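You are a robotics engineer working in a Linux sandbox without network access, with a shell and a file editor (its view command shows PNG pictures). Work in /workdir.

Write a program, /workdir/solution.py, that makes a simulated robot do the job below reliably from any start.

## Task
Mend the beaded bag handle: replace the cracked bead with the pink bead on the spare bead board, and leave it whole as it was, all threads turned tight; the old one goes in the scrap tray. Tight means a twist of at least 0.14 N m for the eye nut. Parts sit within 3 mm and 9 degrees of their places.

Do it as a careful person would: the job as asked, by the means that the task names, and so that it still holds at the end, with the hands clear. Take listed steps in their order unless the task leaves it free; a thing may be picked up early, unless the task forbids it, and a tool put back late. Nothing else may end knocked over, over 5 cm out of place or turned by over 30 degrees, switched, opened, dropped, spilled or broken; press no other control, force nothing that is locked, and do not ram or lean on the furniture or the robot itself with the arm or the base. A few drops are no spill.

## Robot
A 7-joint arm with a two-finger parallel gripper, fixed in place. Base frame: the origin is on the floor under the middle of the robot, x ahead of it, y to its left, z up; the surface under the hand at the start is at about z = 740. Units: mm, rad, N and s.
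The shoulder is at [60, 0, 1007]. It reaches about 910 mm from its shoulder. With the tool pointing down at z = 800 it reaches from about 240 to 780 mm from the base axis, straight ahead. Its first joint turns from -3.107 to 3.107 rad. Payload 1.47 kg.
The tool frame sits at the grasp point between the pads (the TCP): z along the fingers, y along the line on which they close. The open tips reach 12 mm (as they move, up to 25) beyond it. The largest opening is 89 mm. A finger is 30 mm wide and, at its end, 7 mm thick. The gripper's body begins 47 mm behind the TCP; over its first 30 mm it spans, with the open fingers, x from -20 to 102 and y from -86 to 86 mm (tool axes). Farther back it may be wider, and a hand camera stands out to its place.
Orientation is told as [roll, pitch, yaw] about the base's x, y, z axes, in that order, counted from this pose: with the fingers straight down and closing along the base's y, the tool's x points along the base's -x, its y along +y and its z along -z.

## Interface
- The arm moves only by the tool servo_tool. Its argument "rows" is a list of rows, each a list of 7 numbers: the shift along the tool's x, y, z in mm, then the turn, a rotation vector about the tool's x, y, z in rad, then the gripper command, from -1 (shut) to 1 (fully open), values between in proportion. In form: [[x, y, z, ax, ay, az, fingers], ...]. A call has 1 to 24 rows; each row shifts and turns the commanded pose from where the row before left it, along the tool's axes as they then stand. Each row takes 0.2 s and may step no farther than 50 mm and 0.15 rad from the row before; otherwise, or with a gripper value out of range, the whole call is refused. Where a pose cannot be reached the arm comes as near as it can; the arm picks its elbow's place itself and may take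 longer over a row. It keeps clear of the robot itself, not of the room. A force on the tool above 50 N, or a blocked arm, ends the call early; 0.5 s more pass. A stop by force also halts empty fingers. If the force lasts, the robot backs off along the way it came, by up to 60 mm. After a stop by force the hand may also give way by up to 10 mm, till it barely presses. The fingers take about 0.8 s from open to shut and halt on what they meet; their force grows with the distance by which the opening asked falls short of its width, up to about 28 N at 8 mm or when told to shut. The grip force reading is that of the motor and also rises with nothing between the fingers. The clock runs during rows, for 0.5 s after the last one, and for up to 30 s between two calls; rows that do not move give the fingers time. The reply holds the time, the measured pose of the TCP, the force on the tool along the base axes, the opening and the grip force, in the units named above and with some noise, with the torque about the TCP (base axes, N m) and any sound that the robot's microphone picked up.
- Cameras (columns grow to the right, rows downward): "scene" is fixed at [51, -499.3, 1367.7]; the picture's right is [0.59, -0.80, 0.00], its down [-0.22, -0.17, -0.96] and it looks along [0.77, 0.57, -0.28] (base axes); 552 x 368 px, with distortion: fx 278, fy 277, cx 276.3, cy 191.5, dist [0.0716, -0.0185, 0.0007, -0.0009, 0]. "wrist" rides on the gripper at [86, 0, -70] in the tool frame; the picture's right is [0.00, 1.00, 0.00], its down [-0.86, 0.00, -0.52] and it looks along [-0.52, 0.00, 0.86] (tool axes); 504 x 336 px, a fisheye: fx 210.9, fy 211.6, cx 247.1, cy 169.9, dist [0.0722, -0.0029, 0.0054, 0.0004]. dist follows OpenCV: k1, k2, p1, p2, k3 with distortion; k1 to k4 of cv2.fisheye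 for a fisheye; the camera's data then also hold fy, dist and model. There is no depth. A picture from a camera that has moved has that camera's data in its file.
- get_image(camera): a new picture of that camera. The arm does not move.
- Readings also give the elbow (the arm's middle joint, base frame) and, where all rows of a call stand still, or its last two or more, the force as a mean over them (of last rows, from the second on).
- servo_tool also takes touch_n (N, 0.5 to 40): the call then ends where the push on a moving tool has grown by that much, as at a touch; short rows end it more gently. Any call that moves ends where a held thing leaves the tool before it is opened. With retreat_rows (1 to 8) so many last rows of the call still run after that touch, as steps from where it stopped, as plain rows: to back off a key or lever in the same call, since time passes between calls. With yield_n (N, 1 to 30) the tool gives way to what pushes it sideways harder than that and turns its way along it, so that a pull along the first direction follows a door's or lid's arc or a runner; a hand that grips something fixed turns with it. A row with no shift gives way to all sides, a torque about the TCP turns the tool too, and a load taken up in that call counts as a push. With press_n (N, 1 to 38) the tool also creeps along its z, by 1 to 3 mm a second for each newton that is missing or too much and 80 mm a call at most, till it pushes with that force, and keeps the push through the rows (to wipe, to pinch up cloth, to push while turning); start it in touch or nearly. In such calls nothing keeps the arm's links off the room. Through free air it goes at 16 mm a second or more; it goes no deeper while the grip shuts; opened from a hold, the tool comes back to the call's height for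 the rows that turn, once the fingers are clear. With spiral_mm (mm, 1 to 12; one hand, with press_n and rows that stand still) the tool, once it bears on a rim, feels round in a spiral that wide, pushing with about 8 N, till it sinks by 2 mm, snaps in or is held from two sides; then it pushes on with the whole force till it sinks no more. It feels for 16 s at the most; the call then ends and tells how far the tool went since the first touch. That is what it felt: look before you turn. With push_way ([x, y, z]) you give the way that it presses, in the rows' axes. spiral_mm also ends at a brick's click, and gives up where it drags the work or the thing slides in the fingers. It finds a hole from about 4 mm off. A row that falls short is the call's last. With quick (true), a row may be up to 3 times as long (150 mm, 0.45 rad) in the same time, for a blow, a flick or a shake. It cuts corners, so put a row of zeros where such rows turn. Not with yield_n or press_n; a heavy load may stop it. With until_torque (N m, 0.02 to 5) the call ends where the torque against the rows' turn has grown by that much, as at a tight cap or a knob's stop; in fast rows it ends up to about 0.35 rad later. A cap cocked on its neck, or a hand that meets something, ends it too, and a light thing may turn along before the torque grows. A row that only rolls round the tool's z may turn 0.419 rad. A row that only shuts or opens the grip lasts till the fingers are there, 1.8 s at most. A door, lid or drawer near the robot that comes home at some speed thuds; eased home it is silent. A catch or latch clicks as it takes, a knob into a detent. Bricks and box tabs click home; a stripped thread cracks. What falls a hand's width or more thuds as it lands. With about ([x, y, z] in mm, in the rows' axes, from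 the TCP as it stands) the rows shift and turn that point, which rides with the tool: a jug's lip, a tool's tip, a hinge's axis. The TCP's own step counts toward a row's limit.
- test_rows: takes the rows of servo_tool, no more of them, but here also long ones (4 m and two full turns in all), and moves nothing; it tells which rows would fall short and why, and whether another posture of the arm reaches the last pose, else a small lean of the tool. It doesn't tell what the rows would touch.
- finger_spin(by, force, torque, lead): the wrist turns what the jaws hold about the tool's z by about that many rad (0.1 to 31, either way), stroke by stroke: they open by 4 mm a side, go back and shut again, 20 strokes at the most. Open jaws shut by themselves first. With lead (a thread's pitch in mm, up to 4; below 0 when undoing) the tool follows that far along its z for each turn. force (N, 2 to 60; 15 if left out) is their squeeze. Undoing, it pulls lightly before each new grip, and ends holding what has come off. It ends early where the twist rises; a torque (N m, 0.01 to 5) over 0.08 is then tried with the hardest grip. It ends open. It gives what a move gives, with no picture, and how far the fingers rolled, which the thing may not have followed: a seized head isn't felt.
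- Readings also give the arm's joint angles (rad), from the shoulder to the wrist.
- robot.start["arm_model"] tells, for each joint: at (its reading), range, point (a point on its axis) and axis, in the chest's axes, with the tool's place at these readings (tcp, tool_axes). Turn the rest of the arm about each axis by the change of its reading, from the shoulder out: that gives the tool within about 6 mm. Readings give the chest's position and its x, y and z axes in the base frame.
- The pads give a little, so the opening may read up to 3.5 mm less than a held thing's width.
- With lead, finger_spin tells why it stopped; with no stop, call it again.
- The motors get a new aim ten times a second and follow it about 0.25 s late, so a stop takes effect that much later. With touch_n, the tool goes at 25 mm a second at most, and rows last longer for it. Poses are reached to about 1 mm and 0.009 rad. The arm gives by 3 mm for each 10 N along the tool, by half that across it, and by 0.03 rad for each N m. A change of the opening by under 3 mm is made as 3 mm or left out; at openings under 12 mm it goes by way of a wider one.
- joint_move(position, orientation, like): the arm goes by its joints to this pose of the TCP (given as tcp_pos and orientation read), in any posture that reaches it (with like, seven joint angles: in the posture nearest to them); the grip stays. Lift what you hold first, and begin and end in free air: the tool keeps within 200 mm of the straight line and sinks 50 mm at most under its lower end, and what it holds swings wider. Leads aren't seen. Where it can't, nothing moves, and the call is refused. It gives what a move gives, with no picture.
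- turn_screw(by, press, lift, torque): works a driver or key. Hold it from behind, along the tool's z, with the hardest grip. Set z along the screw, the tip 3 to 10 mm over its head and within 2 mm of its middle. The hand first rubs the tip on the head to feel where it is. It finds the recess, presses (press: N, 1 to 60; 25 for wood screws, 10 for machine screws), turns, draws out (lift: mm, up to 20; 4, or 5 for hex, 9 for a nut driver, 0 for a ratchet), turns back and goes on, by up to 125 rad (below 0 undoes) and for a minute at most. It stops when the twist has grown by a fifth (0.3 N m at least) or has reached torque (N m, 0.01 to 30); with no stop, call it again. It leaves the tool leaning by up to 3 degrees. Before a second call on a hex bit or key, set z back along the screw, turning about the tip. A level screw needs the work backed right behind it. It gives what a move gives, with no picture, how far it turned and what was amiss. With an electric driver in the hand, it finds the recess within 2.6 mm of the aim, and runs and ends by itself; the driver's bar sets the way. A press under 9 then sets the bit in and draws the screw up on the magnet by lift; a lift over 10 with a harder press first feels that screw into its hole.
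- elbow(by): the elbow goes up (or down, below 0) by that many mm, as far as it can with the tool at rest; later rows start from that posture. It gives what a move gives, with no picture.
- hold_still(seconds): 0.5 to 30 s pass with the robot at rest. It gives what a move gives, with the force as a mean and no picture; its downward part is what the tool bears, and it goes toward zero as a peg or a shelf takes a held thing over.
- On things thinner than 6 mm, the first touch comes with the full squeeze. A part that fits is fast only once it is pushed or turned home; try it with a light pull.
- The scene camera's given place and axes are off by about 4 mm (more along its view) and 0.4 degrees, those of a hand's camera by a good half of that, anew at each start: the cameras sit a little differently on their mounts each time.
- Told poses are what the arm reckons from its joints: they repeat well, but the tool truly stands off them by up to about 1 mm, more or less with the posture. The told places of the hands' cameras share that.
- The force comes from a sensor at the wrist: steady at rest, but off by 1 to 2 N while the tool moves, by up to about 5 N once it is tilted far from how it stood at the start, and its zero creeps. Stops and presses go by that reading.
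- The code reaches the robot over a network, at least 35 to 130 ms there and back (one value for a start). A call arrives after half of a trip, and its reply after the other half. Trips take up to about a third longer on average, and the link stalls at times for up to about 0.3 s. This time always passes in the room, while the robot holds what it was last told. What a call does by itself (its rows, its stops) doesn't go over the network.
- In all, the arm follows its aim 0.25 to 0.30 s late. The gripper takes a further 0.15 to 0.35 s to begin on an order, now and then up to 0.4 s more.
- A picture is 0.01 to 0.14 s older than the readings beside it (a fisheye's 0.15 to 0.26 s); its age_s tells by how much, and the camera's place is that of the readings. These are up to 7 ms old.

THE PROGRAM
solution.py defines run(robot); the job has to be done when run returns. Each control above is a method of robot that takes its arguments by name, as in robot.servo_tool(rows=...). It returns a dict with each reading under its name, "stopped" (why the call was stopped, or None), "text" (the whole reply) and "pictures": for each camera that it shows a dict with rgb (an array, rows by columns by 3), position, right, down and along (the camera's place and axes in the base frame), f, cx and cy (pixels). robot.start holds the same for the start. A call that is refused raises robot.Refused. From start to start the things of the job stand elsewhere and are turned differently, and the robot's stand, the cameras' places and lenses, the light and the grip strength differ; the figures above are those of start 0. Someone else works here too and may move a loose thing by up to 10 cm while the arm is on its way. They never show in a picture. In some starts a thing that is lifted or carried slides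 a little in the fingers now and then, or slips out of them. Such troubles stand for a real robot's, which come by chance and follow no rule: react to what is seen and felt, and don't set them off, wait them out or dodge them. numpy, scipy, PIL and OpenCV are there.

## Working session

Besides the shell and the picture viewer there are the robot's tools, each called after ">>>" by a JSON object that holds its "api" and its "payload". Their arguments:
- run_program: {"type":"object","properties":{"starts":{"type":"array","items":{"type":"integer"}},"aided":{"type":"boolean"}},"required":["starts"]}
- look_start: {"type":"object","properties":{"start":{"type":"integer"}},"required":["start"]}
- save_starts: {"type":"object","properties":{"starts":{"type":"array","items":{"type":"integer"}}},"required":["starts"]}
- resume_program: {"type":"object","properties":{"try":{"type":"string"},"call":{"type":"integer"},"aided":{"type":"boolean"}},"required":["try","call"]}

Start 0 reads:
time: 0.0
tcp_pos: [441.4, 21.5, 1143.5]
orientation: [0.0, 0.0, 0.002]
contact_force: [0.0, 0.0, 0.0]
wrist_torque: [0.0, 0.0, 0.0]
finger_gap: 88.8
finger_force: 0.2
joint angles: [1.504, -0.702, -0.911, 1.792, -0.55, 1.789, -2.548]
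elbow: [91.0, -167.1, 1252.1]
chest position: [-0.1, -0.1, 1006.9]
chest axes: [[1.0, 0.0004, 0.0], [-0.0004, 1.0, 0.0], [0.0, 0.0, 1.0]]
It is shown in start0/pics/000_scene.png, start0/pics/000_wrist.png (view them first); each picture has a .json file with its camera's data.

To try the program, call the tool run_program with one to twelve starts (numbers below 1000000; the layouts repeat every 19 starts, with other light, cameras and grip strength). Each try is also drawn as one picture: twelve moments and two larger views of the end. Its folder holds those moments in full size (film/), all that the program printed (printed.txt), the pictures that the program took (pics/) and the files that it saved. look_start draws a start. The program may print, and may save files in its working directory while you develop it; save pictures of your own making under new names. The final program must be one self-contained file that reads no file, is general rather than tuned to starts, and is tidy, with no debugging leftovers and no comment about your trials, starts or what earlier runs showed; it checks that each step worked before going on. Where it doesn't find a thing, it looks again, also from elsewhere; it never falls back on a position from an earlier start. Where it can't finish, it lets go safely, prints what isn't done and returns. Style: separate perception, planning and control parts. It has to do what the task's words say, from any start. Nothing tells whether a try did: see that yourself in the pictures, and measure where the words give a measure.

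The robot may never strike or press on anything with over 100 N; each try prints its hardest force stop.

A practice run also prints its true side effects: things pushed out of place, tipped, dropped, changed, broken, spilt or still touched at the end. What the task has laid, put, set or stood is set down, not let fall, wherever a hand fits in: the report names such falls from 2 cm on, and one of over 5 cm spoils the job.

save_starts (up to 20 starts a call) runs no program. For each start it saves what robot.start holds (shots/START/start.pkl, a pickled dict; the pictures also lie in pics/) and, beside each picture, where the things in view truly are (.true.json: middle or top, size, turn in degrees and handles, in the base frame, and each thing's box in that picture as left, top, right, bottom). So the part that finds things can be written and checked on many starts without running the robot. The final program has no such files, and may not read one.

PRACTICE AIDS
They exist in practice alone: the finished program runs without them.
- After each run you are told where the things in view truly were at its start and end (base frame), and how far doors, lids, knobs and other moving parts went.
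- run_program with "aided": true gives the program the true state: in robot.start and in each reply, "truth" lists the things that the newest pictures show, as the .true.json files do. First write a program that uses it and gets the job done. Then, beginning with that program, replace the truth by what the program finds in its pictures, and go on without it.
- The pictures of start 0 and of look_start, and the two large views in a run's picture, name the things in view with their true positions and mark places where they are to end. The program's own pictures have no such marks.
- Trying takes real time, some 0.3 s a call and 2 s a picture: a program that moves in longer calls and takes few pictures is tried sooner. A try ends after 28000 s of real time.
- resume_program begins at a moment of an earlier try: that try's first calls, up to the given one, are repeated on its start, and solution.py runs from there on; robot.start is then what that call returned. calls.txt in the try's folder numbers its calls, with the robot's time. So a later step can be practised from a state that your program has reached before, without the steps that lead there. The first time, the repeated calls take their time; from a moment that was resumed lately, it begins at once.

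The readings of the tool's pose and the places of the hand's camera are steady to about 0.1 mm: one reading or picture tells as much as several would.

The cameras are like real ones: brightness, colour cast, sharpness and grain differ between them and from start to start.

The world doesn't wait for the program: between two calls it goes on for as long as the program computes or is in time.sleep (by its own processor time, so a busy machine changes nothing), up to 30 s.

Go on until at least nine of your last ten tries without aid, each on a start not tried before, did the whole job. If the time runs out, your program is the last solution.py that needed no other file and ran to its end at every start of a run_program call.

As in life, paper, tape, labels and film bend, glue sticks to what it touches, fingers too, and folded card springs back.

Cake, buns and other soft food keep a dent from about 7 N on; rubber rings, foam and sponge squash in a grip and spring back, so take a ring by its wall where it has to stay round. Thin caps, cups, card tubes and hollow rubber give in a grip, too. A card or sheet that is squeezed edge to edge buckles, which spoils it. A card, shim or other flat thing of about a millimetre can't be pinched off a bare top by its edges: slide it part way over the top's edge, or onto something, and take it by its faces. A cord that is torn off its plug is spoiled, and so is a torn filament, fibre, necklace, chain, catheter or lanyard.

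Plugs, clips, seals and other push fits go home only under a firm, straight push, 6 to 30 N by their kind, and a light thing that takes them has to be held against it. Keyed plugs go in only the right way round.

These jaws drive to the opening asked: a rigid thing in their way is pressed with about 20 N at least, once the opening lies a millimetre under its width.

```bash
cd /workdir; ls -laR . | head -50; cat start0/pics/*.json; nproc; python3 -V
```

```text
.:
total 16
drwxr-xr-x  4 agent agent 4096 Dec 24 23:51 .
drwxr-xr-x 22 root  root  4096 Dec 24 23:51 ..
drwxr-xr-x  2 agent agent 4096 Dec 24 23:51 pics
drwxr-xr-x  3 agent agent 4096 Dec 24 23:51 start0

./pics:
total 8
drwxr-xr-x 2 agent agent 4096 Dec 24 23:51 .
drwxr-xr-x 4 agent agent 4096 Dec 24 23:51 ..

./start0:
total 12
drwxr-xr-x 3 agent agent 4096 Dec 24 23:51 .
drwxr-xr-x 4 agent agent 4096 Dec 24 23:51 ..
drwxr-xr-x 2 agent agent 4096 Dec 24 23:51 pics

./start0/pics:
total 532
drwxr-xr-x 2 agent agent   4096 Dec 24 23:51 .
drwxr-xr-x 3 agent agent   4096 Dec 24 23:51 ..
-rw-r--r-- 1 agent agent    275 Jan  1  1970 000_scene.json
-rw-r--r-- 1 agent agent 279081 Jan  1  1970 000_scene.png
-rw-r--r-- 1 agent agent    267 Jan  1  1970 000_wrist.json
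-rw-r--r-- 1 agent agent 242403 Jan  1  1970 000_wrist.png
{"position": [51.0, -499.3, 1367.7], "right": [0.5936, -0.8048, 0.0], "down": [-0.2248, -0.1658, -0.9602], "along": [0.7728, 0.5699, -0.2793], "f": 278.0, "cx": 276.3, "cy": 191.5, "fy": 277.0, "dist": [0.0716, -0.0185, 0.0007, -0.0009, 0], "model": "radial", "age_s": 0.089}{"position": [355.1, 21.0, 1213.7], "right": [-0.0013, 1.0, -0.0009], "down": [0.8553, 0.0017, 0.5181], "along": [0.5181, -0.0, -0.8553], "f": 210.9, "cx": 247.1, "cy": 169.9, "fy": 211.6, "dist": [0.0722, -0.0029, 0.0054, 0.0004], "model": "fisheye", "age_s": 0.202}2
Python 3.13.15
```

View /workdir/start0/pics/000_scene.png

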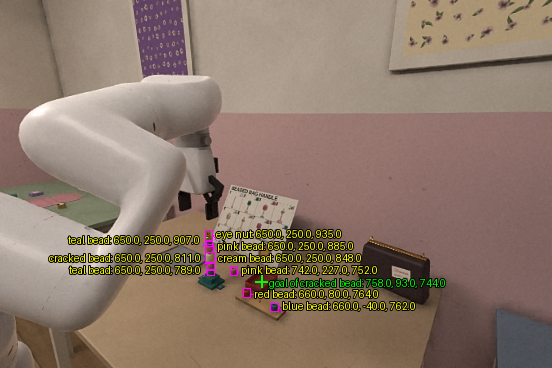

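View /workdir/start0/pics/000_wrist.png

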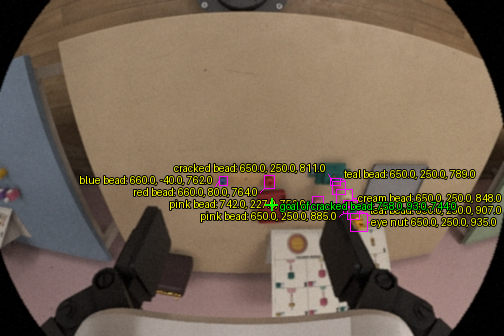

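>>> {"api": "save_starts", "payload": {"starts": [0,1,2,3,4,5,6,7,8,9,10,11,12,13,14,15,16,17,18]}}

```text
shots/0: start.pkl, pics/000_scene.true.json, pics/000_wrist.true.json
shots/1: start.pkl, pics/000_scene.true.json, pics/000_wrist.true.json
shots/2: start.pkl, pics/000_scene.true.json, pics/000_wrist.true.json
shots/3: start.pkl, pics/000_scene.true.json, pics/000_wrist.true.json
shots/4: start.pkl, pics/000_scene.true.json, pics/000_wrist.true.json
shots/5: start.pkl, pics/000_scene.true.json, pics/000_wrist.true.json
shots/6: start.pkl, pics/000_scene.true.json, pics/000_wrist.true.json
shots/7: start.pkl, pics/000_scene.true.json, pics/000_wrist.true.json
shots/8: start.pkl, pics/000_scene.true.json, pics/000_wrist.true.json
shots/9: start.pkl, pics/000_scene.true.json, pics/000_wrist.true.json
shots/10: start.pkl, pics/000_scene.true.json, pics/000_wrist.true.json
shots/11: start.pkl, pics/000_scene.true.json, pics/000_wrist.true.json
shots/12: start.pkl, pics/000_scene.true.json, pics/000_wrist.true.json
shots/13: start.pkl, pics/000_scene.true.json, pics/000_wrist.true.json
shots/14: start.pkl, pics/000_scene.true.json, pics/000_wrist.true.json
shots/15: start.pkl, pics/000_scene.true.json, pics/000_wrist.true.json
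shots/16: start.pkl, pics/000_scene.true.json, pics/000_wrist.true.json
shots/17: start.pkl, pics/000_scene.true.json, pics/000_wrist.true.json
shots/18: start.pkl, pics/000_scene.true.json, pics/000_wrist.true.json
```

```bash
cd /workdir; ls -R shots | head -40; cat shots/0/pics/*.true.json
```

```text
shots:
0
1
10
11
12
13
14
15
16
17
18
2
3
4
5
6
7
8
9

shots/0:
pics
start.pkl

shots/0/pics:
000_scene.json
000_scene.png
000_scene.true.json
000_wrist.json
000_wrist.png
000_wrist.true.json

shots/1:
pics
start.pkl

shots/1/pics:
000_scene.json
000_scene.png
{"time_s": 0.0, "things": [{"name": "teal bead", "centre": [650.0, 250.0, 789.0], "size": [22.0, 21.0, 20.0], "yaw": -90.0, "tilt": 0, "foot_top_z": [779.0, 799.0], "box": [207, 269, 214, 275]}, {"name": "pink bead", "centre": [742.0, 227.0, 752.0], "size": [27.0, 26.0, 24.0], "yaw": 34.0, "tilt": 0, "foot_top_z": [740.0, 764.0], "box": [230, 266, 237, 275]}, {"name": "cream bead", "centre": [650.0, 250.0, 848.0], "size": [32.0, 30.0, 32.0], "yaw": -90.0, "tilt": 0, "foot_top_z": [832.0, 864.0], "box": [205, 252, 214, 263]}, {"name": "pink bead", "centre": [650.0, 250.0, 885.0], "size": [27.0, 26.0, 24.0], "yaw": -90.0, "tilt": 0, "foot_top_z": [873.0, 897.0], "box": [205, 244, 213, 252]}, {"name": "teal bead", "centre": [650.0, 250.0, 907.0], "size": [22.0, 21.0, 20.0], "yaw": -90.0, "tilt": 0, "foot_top_z": [897.0, 917.0], "box": [206, 240, 212, 246]}, {"name": "eye nut", "centre": [650.0, 250.0, 935.0], "size": [22.0, 22.0, 36.0], "yaw": -90.0, "tilt": 0, "foot_top_z": [917.0, 953.0], "box": [205, 230, 212, 241]}, {"name": "cracked bead", "centre": [650.0, 250.0, 811.0], "size": [27.0, 26.0, 24.0], "yaw": -90.0, "tilt": 0, "foot_top_z": [799.0, 823.0], "box": [207, 262, 214, 270]}, {"name": "scrap tray", "top":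 [758.0, 93.0, 744.0], "size": [98.0, 68.0], "yaw": -176.0}, {"name": "red bead", "centre": [660.0, 80.0, 764.0], "size": [27.0, 26.0, 24.0], "yaw": -90.0, "tilt": 0, "foot_top_z": [752.0, 776.0], "box": [243, 288, 250, 297]}, {"name": "blue bead", "centre": [660.0, -40.0, 762.0], "size": [22.0, 21.0, 20.0], "yaw": -90.0, "tilt": 0, "foot_top_z": [752.0, 772.0], "box": [270, 303, 278, 311]}]}{"time_s": 0.0, "things": [{"name": "teal bead", "centre": [650.0, 250.0, 789.0], "size": [22.0, 21.0, 20.0], "yaw": -90.0, "tilt": 0, "foot_top_z": [779.0, 799.0], "box": [330, 178, 340, 185]}, {"name": "pink bead", "centre": [742.0, 227.0, 752.0], "size": [27.0, 26.0, 24.0], "yaw": 34.0, "tilt": 0, "foot_top_z": [740.0, 764.0], "box": [312, 196, 323, 208]}, {"name": "cream bead", "centre": [650.0, 250.0, 848.0], "size": [32.0, 30.0, 32.0], "yaw": -90.0, "tilt": 0, "foot_top_z": [832.0, 864.0], "box": [336, 189, 352, 206]}, {"name": "pink bead", "centre": [650.0, 250.0, 885.0], "size": [27.0, 26.0, 24.0], "yaw": -90.0, "tilt": 0, "foot_top_z": [873.0, 897.0], "box": [343, 200, 357, 213]}, {"name": "teal bead", "centre": [650.0, 250.0, 907.0], "size": [22.0, 21.0, 20.0], "yaw": -90.0, "tilt": 0, "foot_top_z": [897.0, 917.0], "box": [347, 207, 359, 219]}, {"name": "eye nut", "centre": [650.0, 250.0, 935.0], "size": [22.0, 22.0, 36.0], "yaw": -90.0, "tilt": 0, "foot_top_z": [917.0, 953.0], "box": [350, 213, 367, 231]}, {"name": "cracked bead", "centre": [650.0, 250.0, 811.0], "size": [27.0, 26.0, 24.0], "yaw": -90.0, "tilt": 0, "foot_top_z": [799.0, 823.0], "box": [332, 181, 345, 194]}, {"name": "scrap tray", "top": [758.0, 93.0, 744.0], "size": [98.0, 68.0], "yaw": -176.0}, {"name": "red bead", "centre": [660.0, 80.0, 764.0], "size": [27.0, 26.0, 24.0], "yaw": -90.0, "tilt": 0, "foot_top_z":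 [752.0, 776.0], "box": [264, 175, 274, 188]}, {"name": "blue bead", "centre": [660.0, -40.0, 762.0], "size": [22.0, 21.0, 20.0], "yaw": -90.0, "tilt": 0, "foot_top_z": [752.0, 772.0], "box": [219, 176, 227, 185]}]}
```

```bash
cd /workdir; cat > /tmp/a.py <<'E'
import json,pickle,numpy as np
for s in range(19):
    d=pickle.load(open(f'shots/{s}/start.pkl','rb'))
    print('==',s,d['tcp_pos'],d['orientation'], d['pictures']['scene']['position'])
    seen={}
    for c in ['scene','wrist']:
        for t in json.load(open(f'shots/{s}/pics/000_{c}.true.json'))['things']:
            k=(t['name'],tuple(t.get('centre',t.get('top'))))
            seen[k]=t
    for k,t in sorted(seen.items(),key=lambda x:(x[0][1][0],x[0][1][2])):
        print('   ',k,t['size'],t['yaw'],t.get('tilt'),t.get('foot_top_z'))
d=pickle.load(open(f'shots/0/start.pkl','rb'))
for k,v in d.items():
    if k!='pictures': print(k,v)
print({k:{kk:(vv if kk!='rgb' else vv.shape) for kk,vv in v.items()} for k,v in d['pictures'].items()})
E
python3 /tmp/a.py
python3 -c "
from PIL import Image
im=Image.open('shots/0/pics/000_scene.png').crop((170,170,450,340)).resize((1400,850),Image.LANCZOS); im.save('/tmp/s0.png')
im=Image.open('shots/0/pics/000_wrist.png').crop((190,140,450,320)).resize((1300,900),Image.LANCZOS); im.save('/tmp/w0.png')
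"
```

```text
== 0 [441.4, 21.5, 1143.5] [0.0, 0.0, 0.002] [  51.  -499.3 1367.7]
    ('teal bead', (650.0, 250.0, 789.0)) [22.0, 21.0, 20.0] -90.0 0 [779.0, 799.0]
    ('cracked bead', (650.0, 250.0, 811.0)) [27.0, 26.0, 24.0] -90.0 0 [799.0, 823.0]
    ('cream bead', (650.0, 250.0, 848.0)) [32.0, 30.0, 32.0] -90.0 0 [832.0, 864.0]
    ('pink bead', (650.0, 250.0, 885.0)) [27.0, 26.0, 24.0] -90.0 0 [873.0, 897.0]
    ('teal bead', (650.0, 250.0, 907.0)) [22.0, 21.0, 20.0] -90.0 0 [897.0, 917.0]
    ('eye nut', (650.0, 250.0, 935.0)) [22.0, 22.0, 36.0] -90.0 0 [917.0, 953.0]
    ('blue bead', (660.0, -40.0, 762.0)) [22.0, 21.0, 20.0] -90.0 0 [752.0, 772.0]
    ('red bead', (660.0, 80.0, 764.0)) [27.0, 26.0, 24.0] -90.0 0 [752.0, 776.0]
    ('pink bead', (742.0, 227.0, 752.0)) [27.0, 26.0, 24.0] 34.0 0 [740.0, 764.0]
    ('scrap tray', (758.0, 93.0, 744.0)) [98.0, 68.0] -176.0 None None
== 1 [390.9, -97.5, 1123.0] [0.0, -0.002, 0.002] [  51.   649.6 1367.4]
    ('pink bead', (559.0, 129.0, 752.0)) [27.0, 26.0, 24.0] -136.0 0 [740.0, 764.0]
    ('teal bead', (600.0, 200.0, 789.0)) [22.0, 21.0, 20.0] -90.0 0 [779.0, 799.0]
    ('cracked bead', (600.0, 200.0, 811.0)) [27.0, 26.0, 24.0] -90.0 0 [799.0, 823.0]
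    ('cream bead', (600.0, 200.0, 848.0)) [32.0, 30.0, 32.0] -90.0 0 [832.0, 864.0]
    ('pink bead', (600.0, 200.0, 885.0)) [27.0, 26.0, 24.0] -90.0 0 [873.0, 897.0]
    ('teal bead', (600.0, 200.0, 907.0)) [22.0, 21.0, 20.0] -90.0 0 [897.0, 917.0]
    ('eye nut', (600.0, 200.0, 935.0)) [22.0, 22.0, 36.0] -90.0 0 [917.0, 953.0]
    ('spare bead board', (610.0, -30.0, 751.0)) [180.0, 50.0, 22.0] -90.0 0 [740.0, 762.0]
    ('blue bead', (610.0, -90.0, 762.0)) [22.0, 21.0, 20.0] -90.0 0 [752.0, 772.0]
    ('red bead', (610.0, 30.0, 764.0)) [27.0, 26.0, 24.0] -90.0 0 [752.0, 776.0]
    ('scrap tray', (708.0, 59.0, 744.0)) [98.0, 68.0] 98.0 None None
== 2 [375.1, 113.6, 1128.1] [0.002, -0.002, 0.0] [ 220.7 -499.1 1367.6]
    ('scrap tray', (561.0, 7.0, 744.0)) [98.0, 68.0] 13.0 None None
    ('scrap tray', (561.0, 7.0, 752.0)) [110.0, 80.0, 25.0] 13.0 0 [740.0, 765.0]
    ('pink bead', (616.0, 144.0, 752.0)) [27.0, 26.0, 24.0] -106.0 0 [740.0, 764.0]
    ('teal bead', (650.0, 200.0, 789.0)) [22.0, 21.0, 20.0] -90.0 0 [779.0, 799.0]
    ('cracked bead', (650.0, 200.0, 811.0)) [27.0, 26.0, 24.0] -90.0 0 [799.0, 823.0]
    ('cream bead', (650.0, 200.0, 848.0)) [32.0, 30.0, 32.0] -90.0 0 [832.0, 864.0]
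    ('pink bead', (650.0, 200.0, 885.0)) [27.0, 26.0, 24.0] -90.0 0 [873.0, 897.0]
    ('teal bead', (650.0, 200.0, 907.0)) [22.0, 21.0, 20.0] -90.0 0 [897.0, 917.0]
    ('eye nut', (650.0, 200.0, 935.0)) [22.0, 22.0, 36.0] -90.0 0 [917.0, 953.0]
== 3 [405.5, -33.2, 1172.6] [0.0, 0.0, 0.0] [  50.   499.3 1527. ]
    ('teal bead', (600.0, 250.0, 789.0)) [22.0, 21.0, 20.0] -90.0 0 [779.0, 799.0]
    ('cracked bead', (600.0, 250.0, 811.0)) [27.0, 26.0, 24.0] -90.0 0 [799.0, 823.0]
    ('cream bead', (600.0, 250.0, 848.0)) [32.0, 30.0, 32.0] -90.0 0 [832.0, 864.0]
    ('pink bead', (600.0, 250.0, 885.0)) [27.0, 26.0, 24.0] -90.0 0 [873.0, 897.0]
    ('teal bead', (600.0, 250.0, 907.0)) [22.0, 21.0, 20.0] -90.0 0 [897.0, 917.0]
    ('eye nut', (600.0, 250.0, 935.0)) [22.0, 22.0, 36.0] -90.0 0 [917.0, 953.0]
    ('pink bead', (676.0, 36.0, 752.0)) [27.0, 26.0, 24.0] 110.0 0 [740.0, 764.0]
    ('scrap tray', (705.0, 142.0, 744.0)) [98.0, 68.0] 104.0 None None
== 4 [365.7, -132.4, 1139.9] [0.0, 0.0, 0.0] [  51.   649.8 1527.3]
    ('pink bead', (547.0, 252.0, 752.0)) [27.0, 26.0, 24.0] -139.0 0 [740.0, 764.0]
    ('teal bead', (600.0, 250.0, 789.0)) [22.0, 21.0, 20.0] -90.0 0 [779.0, 799.0]
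    ('cracked bead', (600.0, 250.0, 811.0)) [27.0, 26.0, 24.0] -90.0 0 [799.0, 823.0]
    ('cream bead', (600.0, 250.0, 848.0)) [32.0, 30.0, 32.0] -90.0 0 [832.0, 864.0]
    ('pink bead', (600.0, 250.0, 885.0)) [27.0, 26.0, 24.0] -90.0 0 [873.0, 897.0]
    ('teal bead', (600.0, 250.0, 907.0)) [22.0, 21.0, 20.0] -90.0 0 [897.0, 917.0]
    ('eye nut', (600.0, 250.0, 935.0)) [22.0, 22.0, 36.0] -90.0 0 [917.0, 953.0]
    ('scrap tray', (720.0, 20.0, 744.0)) [98.0, 68.0] -90.0 None None
== 5 [391.5, -15.2, 1136.3] [0.0, 0.0, 0.0] [ 220.5  649.3 1367.2]
    ('pink bead', (516.0, 204.0, 752.0)) [27.0, 26.0, 24.0] 27.0 0 [740.0, 764.0]
    ('cracked bead', (550.0, 150.0, 811.0)) [27.0, 26.0, 24.0] -90.0 0 [799.0, 823.0]
    ('cream bead', (550.0, 150.0, 848.0)) [32.0, 30.0, 32.0] -90.0 0 [832.0, 864.0]
    ('pink bead', (550.0, 150.0, 885.0)) [27.0, 26.0, 24.0] -90.0 0 [873.0, 897.0]
    ('teal bead', (550.0, 150.0, 907.0)) [22.0, 21.0, 20.0] -90.0 0 [897.0, 917.0]
    ('eye nut', (550.0, 150.0, 935.0)) [22.0, 22.0, 36.0] -90.0 0 [917.0, 953.0]
    ('spare bead board', (560.0, -80.0, 751.0)) [180.0, 50.0, 22.0] -90.0 0 [740.0, 762.0]
    ('blue bead', (560.0, -140.0, 762.0)) [22.0, 21.0, 20.0] -90.0 0 [752.0, 772.0]
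    ('red bead', (560.0, -20.0, 764.0)) [27.0, 26.0, 24.0] -90.0 0 [752.0, 776.0]
    ('scrap tray', (659.0, 35.0, 744.0)) [98.0, 68.0] -106.0 None None
== 6 [399.9, -60.1, 1088.9] [0.0, 0.0, 0.002] [ 399.7 -649.1 1527.3]
    ('teal bead', (650.0, 200.0, 789.0)) [22.0, 21.0, 20.0] -90.0 0 [779.0, 799.0]
    ('cracked bead', (650.0, 200.0, 811.0)) [27.0, 26.0, 24.0] -90.0 0 [799.0, 823.0]
    ('cream bead', (650.0, 200.0, 848.0)) [32.0, 30.0, 32.0] -90.0 0 [832.0, 864.0]
    ('pink bead', (650.0, 200.0, 885.0)) [27.0, 26.0, 24.0] -90.0 0 [873.0, 897.0]
    ('teal bead', (650.0, 200.0, 907.0)) [22.0, 21.0, 20.0] -90.0 0 [897.0, 917.0]
    ('eye nut', (650.0, 200.0, 935.0)) [22.0, 22.0, 36.0] -90.0 0 [917.0, 953.0]
    ('spare bead board', (660.0, -30.0, 751.0)) [180.0, 50.0, 22.0] -90.0 0 [740.0, 762.0]
    ('blue bead', (660.0, -90.0, 762.0)) [22.0, 21.0, 20.0] -90.0 0 [752.0, 772.0]
    ('red bead', (660.0, 30.0, 764.0)) [27.0, 26.0, 24.0] -90.0 0 [752.0, 776.0]
    ('pink bead', (756.0, 108.0, 752.0)) [27.0, 26.0, 24.0] -136.0 0 [740.0, 764.0]
    ('scrap tray', (770.0, -30.0, 744.0)) [98.0, 68.0] -90.0 None None
== 7 [380.0, 375.3, 1093.1] [0.0, 0.0, 0.0] [  50.4 -499.  1367.5]
    ('teal bead', (650.0, 250.0, 789.0)) [22.0, 21.0, 20.0] -90.0 0 [779.0, 799.0]
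    ('cracked bead', (650.0, 250.0, 811.0)) [27.0, 26.0, 24.0] -90.0 0 [799.0, 823.0]
    ('cream bead', (650.0, 250.0, 848.0)) [32.0, 30.0, 32.0] -90.0 0 [832.0, 864.0]
    ('pink bead', (650.0, 250.0, 885.0)) [27.0, 26.0, 24.0] -90.0 0 [873.0, 897.0]
    ('teal bead', (650.0, 250.0, 907.0)) [22.0, 21.0, 20.0] -90.0 0 [897.0, 917.0]
    ('eye nut', (650.0, 250.0, 935.0)) [22.0, 22.0, 36.0] -90.0 0 [917.0, 953.0]
    ('pink bead', (670.0, 151.0, 752.0)) [27.0, 26.0, 24.0] -32.0 0 [740.0, 764.0]
    ('scrap tray', (770.0, 20.0, 744.0)) [98.0, 68.0] -90.0 None None
== 8 [213.7, 304.9, 1130.1] [0.0, 0.0, 0.0] [ 220.4 -649.  1367.4]
    ('teal bead', (550.0, 250.0, 789.0)) [22.0, 21.0, 20.0] -90.0 0 [779.0, 799.0]
    ('cracked bead', (550.0, 250.0, 811.0)) [27.0, 26.0, 24.0] -90.0 0 [799.0, 823.0]
    ('cream bead', (550.0, 250.0, 848.0)) [32.0, 30.0, 32.0] -90.0 0 [832.0, 864.0]
    ('pink bead', (550.0, 250.0, 885.0)) [27.0, 26.0, 24.0] -90.0 0 [873.0, 897.0]
    ('teal bead', (550.0, 250.0, 907.0)) [22.0, 21.0, 20.0] -90.0 0 [897.0, 917.0]
    ('eye nut', (550.0, 250.0, 935.0)) [22.0, 22.0, 36.0] -90.0 0 [917.0, 953.0]
    ('pink bead', (651.0, 184.0, 752.0)) [27.0, 26.0, 24.0] -153.0 0 [740.0, 764.0]
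    ('scrap tray', (670.0, 20.0, 744.0)) [98.0, 68.0] -90.0 None None
== 9 [399.2, 254.1, 1084.0] [-0.002, 0.0, 0.002] [  50.8  499.6 1367.2]
    ('pink bead', (485.0, 344.0, 752.0)) [27.0, 26.0, 24.0] 8.0 0 [740.0, 764.0]
    ('teal bead', (550.0, 300.0, 789.0)) [22.0, 21.0, 20.0] -90.0 0 [779.0, 799.0]
    ('cracked bead', (550.0, 300.0, 811.0)) [27.0, 26.0, 24.0] -90.0 0 [799.0, 823.0]
    ('cream bead', (550.0, 300.0, 848.0)) [32.0, 30.0, 32.0] -90.0 0 [832.0, 864.0]
    ('pink bead', (550.0, 300.0, 885.0)) [27.0, 26.0, 24.0] -90.0 0 [873.0, 897.0]
    ('teal bead', (550.0, 300.0, 907.0)) [22.0, 21.0, 20.0] -90.0 0 [897.0, 917.0]
    ('eye nut', (550.0, 300.0, 935.0)) [22.0, 22.0, 36.0] -90.0 0 [917.0, 953.0]
    ('spare bead board', (560.0, 70.0, 751.0)) [180.0, 50.0, 22.0] -90.0 0 [740.0, 762.0]
    ('blue bead', (560.0, 10.0, 762.0)) [22.0, 21.0, 20.0] -90.0 0 [752.0, 772.0]
    ('red bead', (560.0, 130.0, 764.0)) [27.0, 26.0, 24.0] -90.0 0 [752.0, 776.0]
    ('scrap tray', (670.0, 70.0, 744.0)) [98.0, 68.0] -90.0 None None
== 10 [334.9, 399.5, 1138.8] [0.0, 0.0, 0.0] [  50.2 -649.  1367.3]
    ('cracked bead', (700.0, 150.0, 811.0)) [27.0, 26.0, 24.0] -90.0 0 [799.0, 823.0]
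    ('cream bead', (700.0, 150.0, 848.0)) [32.0, 30.0, 32.0] -90.0 0 [832.0, 864.0]
    ('pink bead', (700.0, 150.0, 885.0)) [27.0, 26.0, 24.0] -90.0 0 [873.0, 897.0]
    ('teal bead', (700.0, 150.0, 907.0)) [22.0, 21.0, 20.0] -90.0 0 [897.0, 917.0]
    ('eye nut', (700.0, 150.0, 935.0)) [22.0, 22.0, 36.0] -90.0 0 [917.0, 953.0]
    ('pink bead', (774.0, 99.0, 752.0)) [27.0, 26.0, 24.0] 29.0 0 [740.0, 764.0]
    ('scrap tray', (820.0, -80.0, 744.0)) [98.0, 68.0] -90.0 None None
== 11 [431.1, 187.8, 1123.1] [0.0, 0.0, 0.0] [  51.2  649.8 1367.7]
    ('pink bead', (515.0, 241.0, 752.0)) [27.0, 26.0, 24.0] -165.0 0 [740.0, 764.0]
    ('teal bead', (600.0, 250.0, 789.0)) [22.0, 21.0, 20.0] -90.0 0 [779.0, 799.0]
    ('cracked bead', (600.0, 250.0, 811.0)) [27.0, 26.0, 24.0] -90.0 0 [799.0, 823.0]
    ('cream bead', (600.0, 250.0, 848.0)) [32.0, 30.0, 32.0] -90.0 0 [832.0, 864.0]
    ('pink bead', (600.0, 250.0, 885.0)) [27.0, 26.0, 24.0] -90.0 0 [873.0, 897.0]
    ('teal bead', (600.0, 250.0, 907.0)) [22.0, 21.0, 20.0] -90.0 0 [897.0, 917.0]
    ('eye nut', (600.0, 250.0, 935.0)) [22.0, 22.0, 36.0] -90.0 0 [917.0, 953.0]
    ('spare bead board', (610.0, 20.0, 751.0)) [180.0, 50.0, 22.0] -90.0 0 [740.0, 762.0]
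    ('red bead', (610.0, 80.0, 764.0)) [27.0, 26.0, 24.0] -90.0 0 [752.0, 776.0]
    ('scrap tray', (720.0, 20.0, 744.0)) [98.0, 68.0] -90.0 None None
== 12 [433.4, -217.0, 1108.1] [0.0, 0.0, 0.0] [  51.  -649.7 1367.4]
    ('pink bead', (491.0, -10.0, 752.0)) [27.0, 26.0, 24.0] -42.0 0 [740.0, 764.0]
    ('teal bead', (550.0, 100.0, 789.0)) [22.0, 21.0, 20.0] -90.0 0 [779.0, 799.0]
    ('cracked bead', (550.0, 100.0, 811.0)) [27.0, 26.0, 24.0] -90.0 0 [799.0, 823.0]
    ('cream bead', (550.0, 100.0, 848.0)) [32.0, 30.0, 32.0] -90.0 0 [832.0, 864.0]
    ('pink bead', (550.0, 100.0, 885.0)) [27.0, 26.0, 24.0] -90.0 0 [873.0, 897.0]
    ('teal bead', (550.0, 100.0, 907.0)) [22.0, 21.0, 20.0] -90.0 0 [897.0, 917.0]
    ('eye nut', (550.0, 100.0, 935.0)) [22.0, 22.0, 36.0] -90.0 0 [917.0, 953.0]
    ('spare bead board', (560.0, -130.0, 751.0)) [180.0, 50.0, 22.0] -90.0 0 [740.0, 762.0]
    ('blue bead', (560.0, -190.0, 762.0)) [22.0, 21.0, 20.0] -90.0 0 [752.0, 772.0]
    ('red bead', (560.0, -70.0, 764.0)) [27.0, 26.0, 24.0] -90.0 0 [752.0, 776.0]
    ('scrap tray', (670.0, -130.0, 744.0)) [98.0, 68.0] -90.0 None None
    ('scrap tray', (670.0, -130.0, 752.0)) [110.0, 80.0, 25.0] -90.0 0 [740.0, 765.0]
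== 13 [316.2, -51.5, 1171.3] [0.0, 0.0, 0.0] [  50.9 -649.7 1527.3]
    ('scrap tray', (508.0, 266.0, 744.0)) [98.0, 68.0] -75.0 None None
    ('teal bead', (600.0, 300.0, 789.0)) [22.0, 21.0, 20.0] -90.0 0 [779.0, 799.0]
    ('cracked bead', (600.0, 300.0, 811.0)) [27.0, 26.0, 24.0] -90.0 0 [799.0, 823.0]
    ('cream bead', (600.0, 300.0, 848.0)) [32.0, 30.0, 32.0] -90.0 0 [832.0, 864.0]
    ('pink bead', (600.0, 300.0, 885.0)) [27.0, 26.0, 24.0] -90.0 0 [873.0, 897.0]
    ('teal bead', (600.0, 300.0, 907.0)) [22.0, 21.0, 20.0] -90.0 0 [897.0, 917.0]
    ('eye nut', (600.0, 300.0, 935.0)) [22.0, 22.0, 36.0] -90.0 0 [917.0, 953.0]
    ('pink bead', (612.0, 195.0, 752.0)) [27.0, 26.0, 24.0] -44.0 0 [740.0, 764.0]
== 14 [390.6, -248.8, 1086.1] [0.0, 0.0, 0.0] [  50.1  499.1 1367.2]
    ('pink bead', (403.0, -504.0, 752.0)) [27.0, 26.0, 24.0] 151.0 0 [740.0, 764.0]
    ('red bead', (452.0, -552.0, 764.0)) [27.0, 26.0, 24.0] -135.0 0 [752.0, 776.0]
    ('scrap tray', (508.0, -637.0, 744.0)) [98.0, 68.0] 61.0 None None
    ('teal bead', (566.0, -424.0, 789.0)) [22.0, 21.0, 20.0] -135.0 0 [779.0, 799.0]
    ('cracked bead', (566.0, -424.0, 811.0)) [27.0, 26.0, 24.0] -135.0 0 [799.0, 823.0]
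    ('cream bead', (566.0, -424.0, 848.0)) [32.0, 30.0, 32.0] -135.0 0 [832.0, 864.0]
    ('pink bead', (566.0, -424.0, 885.0)) [27.0, 26.0, 24.0] -135.0 0 [873.0, 897.0]
    ('teal bead', (566.0, -424.0, 907.0)) [22.0, 21.0, 20.0] -135.0 0 [897.0, 917.0]
    ('eye nut', (566.0, -424.0, 935.0)) [22.0, 22.0, 36.0] -135.0 0 [917.0, 953.0]
== 15 [382.7, 83.0, 1166.1] [0.0, 0.0, 0.003] [ 220.9  499.7 1527.3]
    ('pink bead', (518.0, 31.0, 752.0)) [27.0, 26.0, 24.0] -11.0 0 [740.0, 764.0]
    ('teal bead', (600.0, 150.0, 789.0)) [22.0, 21.0, 20.0] -90.0 0 [779.0, 799.0]
    ('cracked bead', (600.0, 150.0, 811.0)) [27.0, 26.0, 24.0] -90.0 0 [799.0, 823.0]
    ('cream bead', (600.0, 150.0, 848.0)) [32.0, 30.0, 32.0] -90.0 0 [832.0, 864.0]
    ('pink bead', (600.0, 150.0, 885.0)) [27.0, 26.0, 24.0] -90.0 0 [873.0, 897.0]
    ('teal bead', (600.0, 150.0, 907.0)) [22.0, 21.0, 20.0] -90.0 0 [897.0, 917.0]
    ('eye nut', (600.0, 150.0, 935.0)) [22.0, 22.0, 36.0] -90.0 0 [917.0, 953.0]
    ('scrap tray', (704.0, -81.0, 744.0)) [98.0, 68.0] -71.0 None None
== 16 [369.2, -186.3, 1106.0] [0.0, 0.0, 0.0] [  50.   649.  1527.3]
    ('pink bead', (590.0, 104.0, 753.0)) [27.0, 26.0, 24.0] -57.0 90 [735.0, 771.0]
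    ('teal bead', (600.0, 200.0, 789.0)) [22.0, 21.0, 20.0] -90.0 0 [779.0, 799.0]
    ('cracked bead', (600.0, 200.0, 811.0)) [27.0, 26.0, 24.0] -90.0 0 [799.0, 823.0]
    ('cream bead', (600.0, 200.0, 848.0)) [32.0, 30.0, 32.0] -90.0 0 [832.0, 864.0]
    ('pink bead', (600.0, 200.0, 885.0)) [27.0, 26.0, 24.0] -90.0 0 [873.0, 897.0]
    ('teal bead', (600.0, 200.0, 907.0)) [22.0, 21.0, 20.0] -90.0 0 [897.0, 917.0]
    ('eye nut', (600.0, 200.0, 935.0)) [22.0, 22.0, 36.0] -90.0 0 [917.0, 953.0]
    ('scrap tray', (720.0, -30.0, 744.0)) [98.0, 68.0] -90.0 None None
== 17 [387.7, -25.1, 1116.5] [0.0, -0.001, 0.003] [ 219.7 -649.2 1367.2]
    ('pink bead', (474.0, 88.0, 752.0)) [27.0, 26.0, 24.0] -34.0 0 [740.0, 764.0]
    ('teal bead', (550.0, 150.0, 789.0)) [22.0, 21.0, 20.0] -90.0 0 [779.0, 799.0]
    ('cracked bead', (550.0, 150.0, 811.0)) [27.0, 26.0, 24.0] -90.0 0 [799.0, 823.0]
    ('cream bead', (550.0, 150.0, 848.0)) [32.0, 30.0, 32.0] -90.0 0 [832.0, 864.0]
    ('pink bead', (550.0, 150.0, 885.0)) [27.0, 26.0, 24.0] -90.0 0 [873.0, 897.0]
    ('teal bead', (550.0, 150.0, 907.0)) [22.0, 21.0, 20.0] -90.0 0 [897.0, 917.0]
    ('eye nut', (550.0, 150.0, 935.0)) [22.0, 22.0, 36.0] -90.0 0 [917.0, 953.0]
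    ('spare bead board', (560.0, -80.0, 751.0)) [180.0, 50.0, 22.0] -90.0 0 [740.0, 762.0]
    ('blue bead', (560.0, -140.0, 762.0)) [22.0, 21.0, 20.0] -90.0 0 [752.0, 772.0]
    ('red bead', (560.0, -20.0, 764.0)) [27.0, 26.0, 24.0] -90.0 0 [752.0, 776.0]
    ('scrap tray', (649.0, 52.0, 744.0)) [98.0, 68.0] -81.0 None None
== 18 [348.0, -108.0, 1117.4] [0.003, -0.002, 0.005] [ 399.6  649.1 1527.3]
    ('scrap tray', (455.0, 95.0, 744.0)) [98.0, 68.0] 86.0 None None
    ('scrap tray', (455.0, 95.0, 752.0)) [110.0, 80.0, 25.0] 86.0 0 [740.0, 765.0]
    ('teal bead', (550.0, 250.0, 789.0)) [22.0, 21.0, 20.0] -90.0 0 [779.0, 799.0]
    ('cracked bead', (550.0, 250.0, 811.0)) [27.0, 26.0, 24.0] -90.0 0 [799.0, 823.0]
    ('cream bead', (550.0, 250.0, 848.0)) [32.0, 30.0, 32.0] -90.0 0 [832.0, 864.0]
    ('pink bead', (550.0, 250.0, 885.0)) [27.0, 26.0, 24.0] -90.0 0 [873.0, 897.0]
    ('teal bead', (550.0, 250.0, 907.0)) [22.0, 21.0, 20.0] -90.0 0 [897.0, 917.0]
    ('eye nut', (550.0, 250.0, 935.0)) [22.0, 22.0, 36.0] -90.0 0 [917.0, 953.0]
    ('spare bead board', (560.0, 20.0, 751.0)) [180.0, 50.0, 22.0] -90.0 0 [740.0, 762.0]
    ('blue bead', (560.0, -40.0, 762.0)) [22.0, 21.0, 20.0] -90.0 0 [752.0, 772.0]
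    ('pink bead', (651.0, 183.0, 752.0)) [27.0, 26.0, 24.0] -77.0 0 [740.0, 764.0]
stopped None
text time: 0.0
tcp_pos: [441.4, 21.5, 1143.5]
orientation: [0.0, 0.0, 0.002]
contact_force: [0.0, 0.0, 0.0]
wrist_torque: [0.0, 0.0, 0.0]
finger_gap: 88.8
finger_force: 0.2
joint angles: [1.504, -0.702, -0.911, 1.792, -0.55, 1.789, -2.548]
elbow: [91.0, -167.1, 1252.1]
chest position: [-0.1, -0.1, 1006.9]
chest axes: [[1.0, 0.0004, 0.0], [-0.0004, 1.0, 0.0], [0.0, 0.0, 1.0]]
time 0.0
tcp_pos [441.4, 21.5, 1143.5]
orientation [0.0, 0.0, 0.002]
contact_force [0.0, 0.0, 0.0]
wrist_torque [0.0, 0.0, 0.0]
finger_gap 88.8
finger_force 0.2
joint angles [1.504, -0.702, -0.911, 1.792, -0.55, 1.789, -2.548]
elbow [91.0, -167.1, 1252.1]
chest position [-0.1, -0.1, 1006.9]
chest axes [[1.0, 0.0004, 0.0], [-0.0004, 1.0, 0.0], [0.0, 0.0, 1.0]]
arm_model {'at': [1.50412, -0.70145, -0.91124, 1.79315, -0.55013, 1.78931, -2.54836], 'range': [[-3.05433, 3.05433], [-2.02458, 2.05949], [-3.05433, 3.05433], [-0.05236, 3.15905], [-3.05433, 3.05433], [-1.65806, 3.10669], [-3.05433, 3.05433]], 'point': [[60.0, 0.0, 0.0], [60.0, 0.0, 0.0], [47.4, -188.6, 223.8], [90.4, -166.9, 244.6], [378.3, -21.4, 383.5], [378.3, -21.4, 383.5], [441.3, 21.1, 286.5]], 'axis': [[0.0, 0.0, 1.0], [-0.9978, 0.0666, 0.0], [-0.043, -0.6438, 0.764], [-0.5712, 0.6432, 0.5099], [0.809, 0.5462, 0.2172], [-0.5595, 0.8288, -0.0005], [0.0006, -0.0001, -1.0]], 'slides': [False, False, False, False, False, False, False], 'tcp': [441.4, 21.1, 136.7], 'tool_axes': [[-1.0, -0.0005, -0.0006], [-0.0005, 1.0, -0.0001], [0.0006, -0.0001, -1.0]]}
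{'scene': {'position': array([  51. , -499.3, 1367.7]), 'right': array([ 0.5936, -0.8048,  0.    ]), 'down': array([-0.2248, -0.1658, -0.9602]), 'along': array([ 0.7728,  0.5699, -0.2793]), 'f': 278.0, 'cx': 276.3, 'cy': 191.5, 'fy': 277.0, 'dist': array([ 0.0716, -0.0185,  0.0007, -0.0009,  0.    ]), 'model': 'radial', 'age_s': 0.089, 'rgb': (368, 552, 3)}, 'wrist': {'position': array([ 355.1,   21. , 1213.7]), 'right': array([-1.3e-03,  1.0e+00, -9.0e-04]), 'down': array([0.8553, 0.0017, 0.5181]), 'along': array([ 0.5181, -0.    , -0.8553]), 'f': 210.9, 'cx': 247.1, 'cy': 169.9, 'fy': 211.6, 'dist': array([ 0.0722, -0.0029,  0.0054,  0.0004]), 'model': 'fisheye', 'age_s': 0.202, 'rgb': (336, 504, 3)}}
```

View /tmp/s0.png

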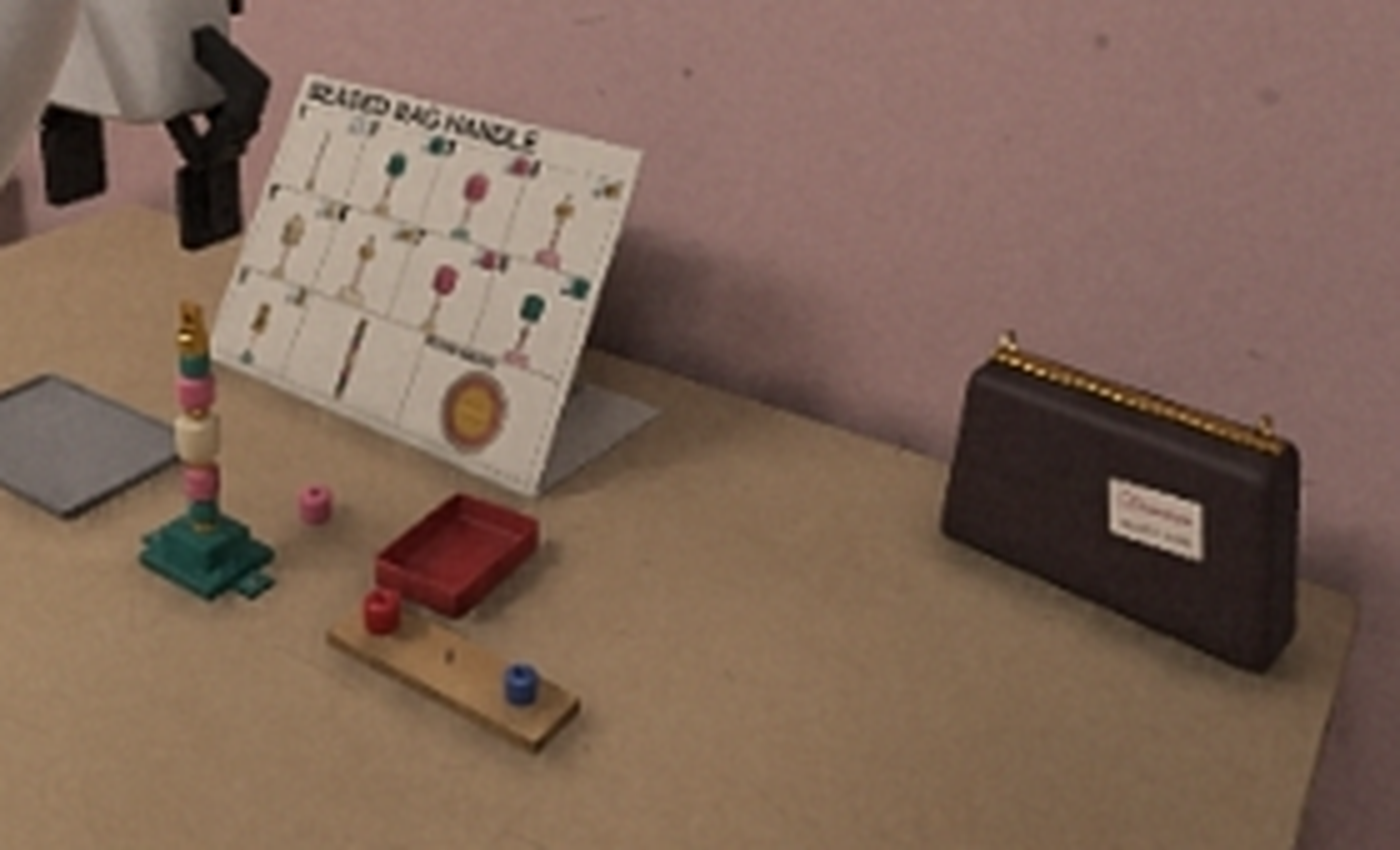

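View /tmp/w0.png

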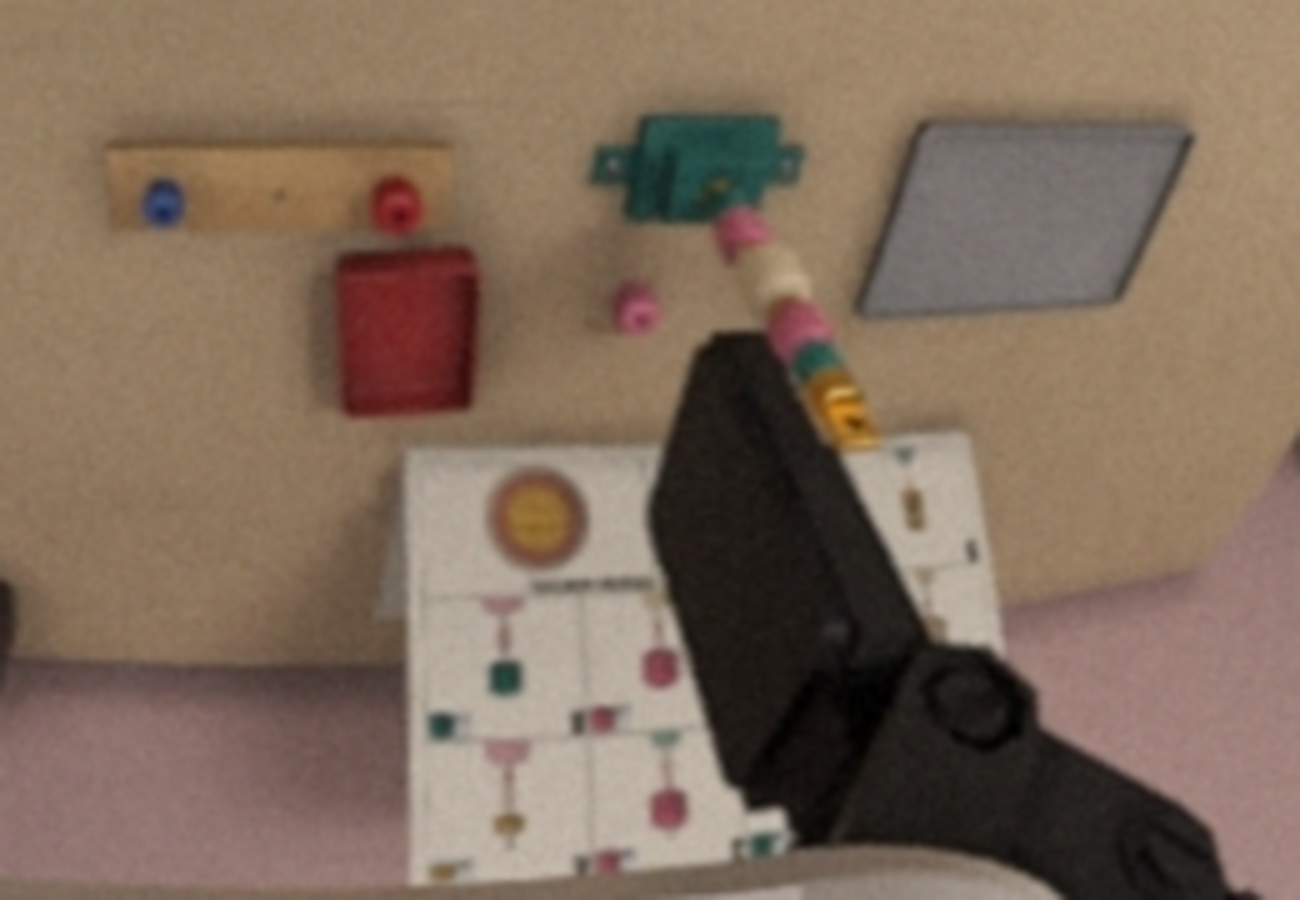

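```bash
cd /workdir; python3 -c "
from PIL import Image,ImageDraw
for name,rng in (('A',range(0,9)),('B',range(9,19))):
  for cam,(w,h) in (('scene',(552,368)),('wrist',(504,336))):
    M=Image.new('RGB',(w*3,h*((len(rng)+2)//3)))
    for i,s in enumerate(rng):
        im=Image.open(f'shots/{s}/pics/000_{cam}.png').convert('RGB'); ImageDraw.Draw(im).text((5,5),str(s),fill=(255,255,0))
        M.paste(im,(w*(i%3),h*(i//3)))
    M.save(f'/tmp/{cam}{name}.png')
"
```

```text
(no output)
```

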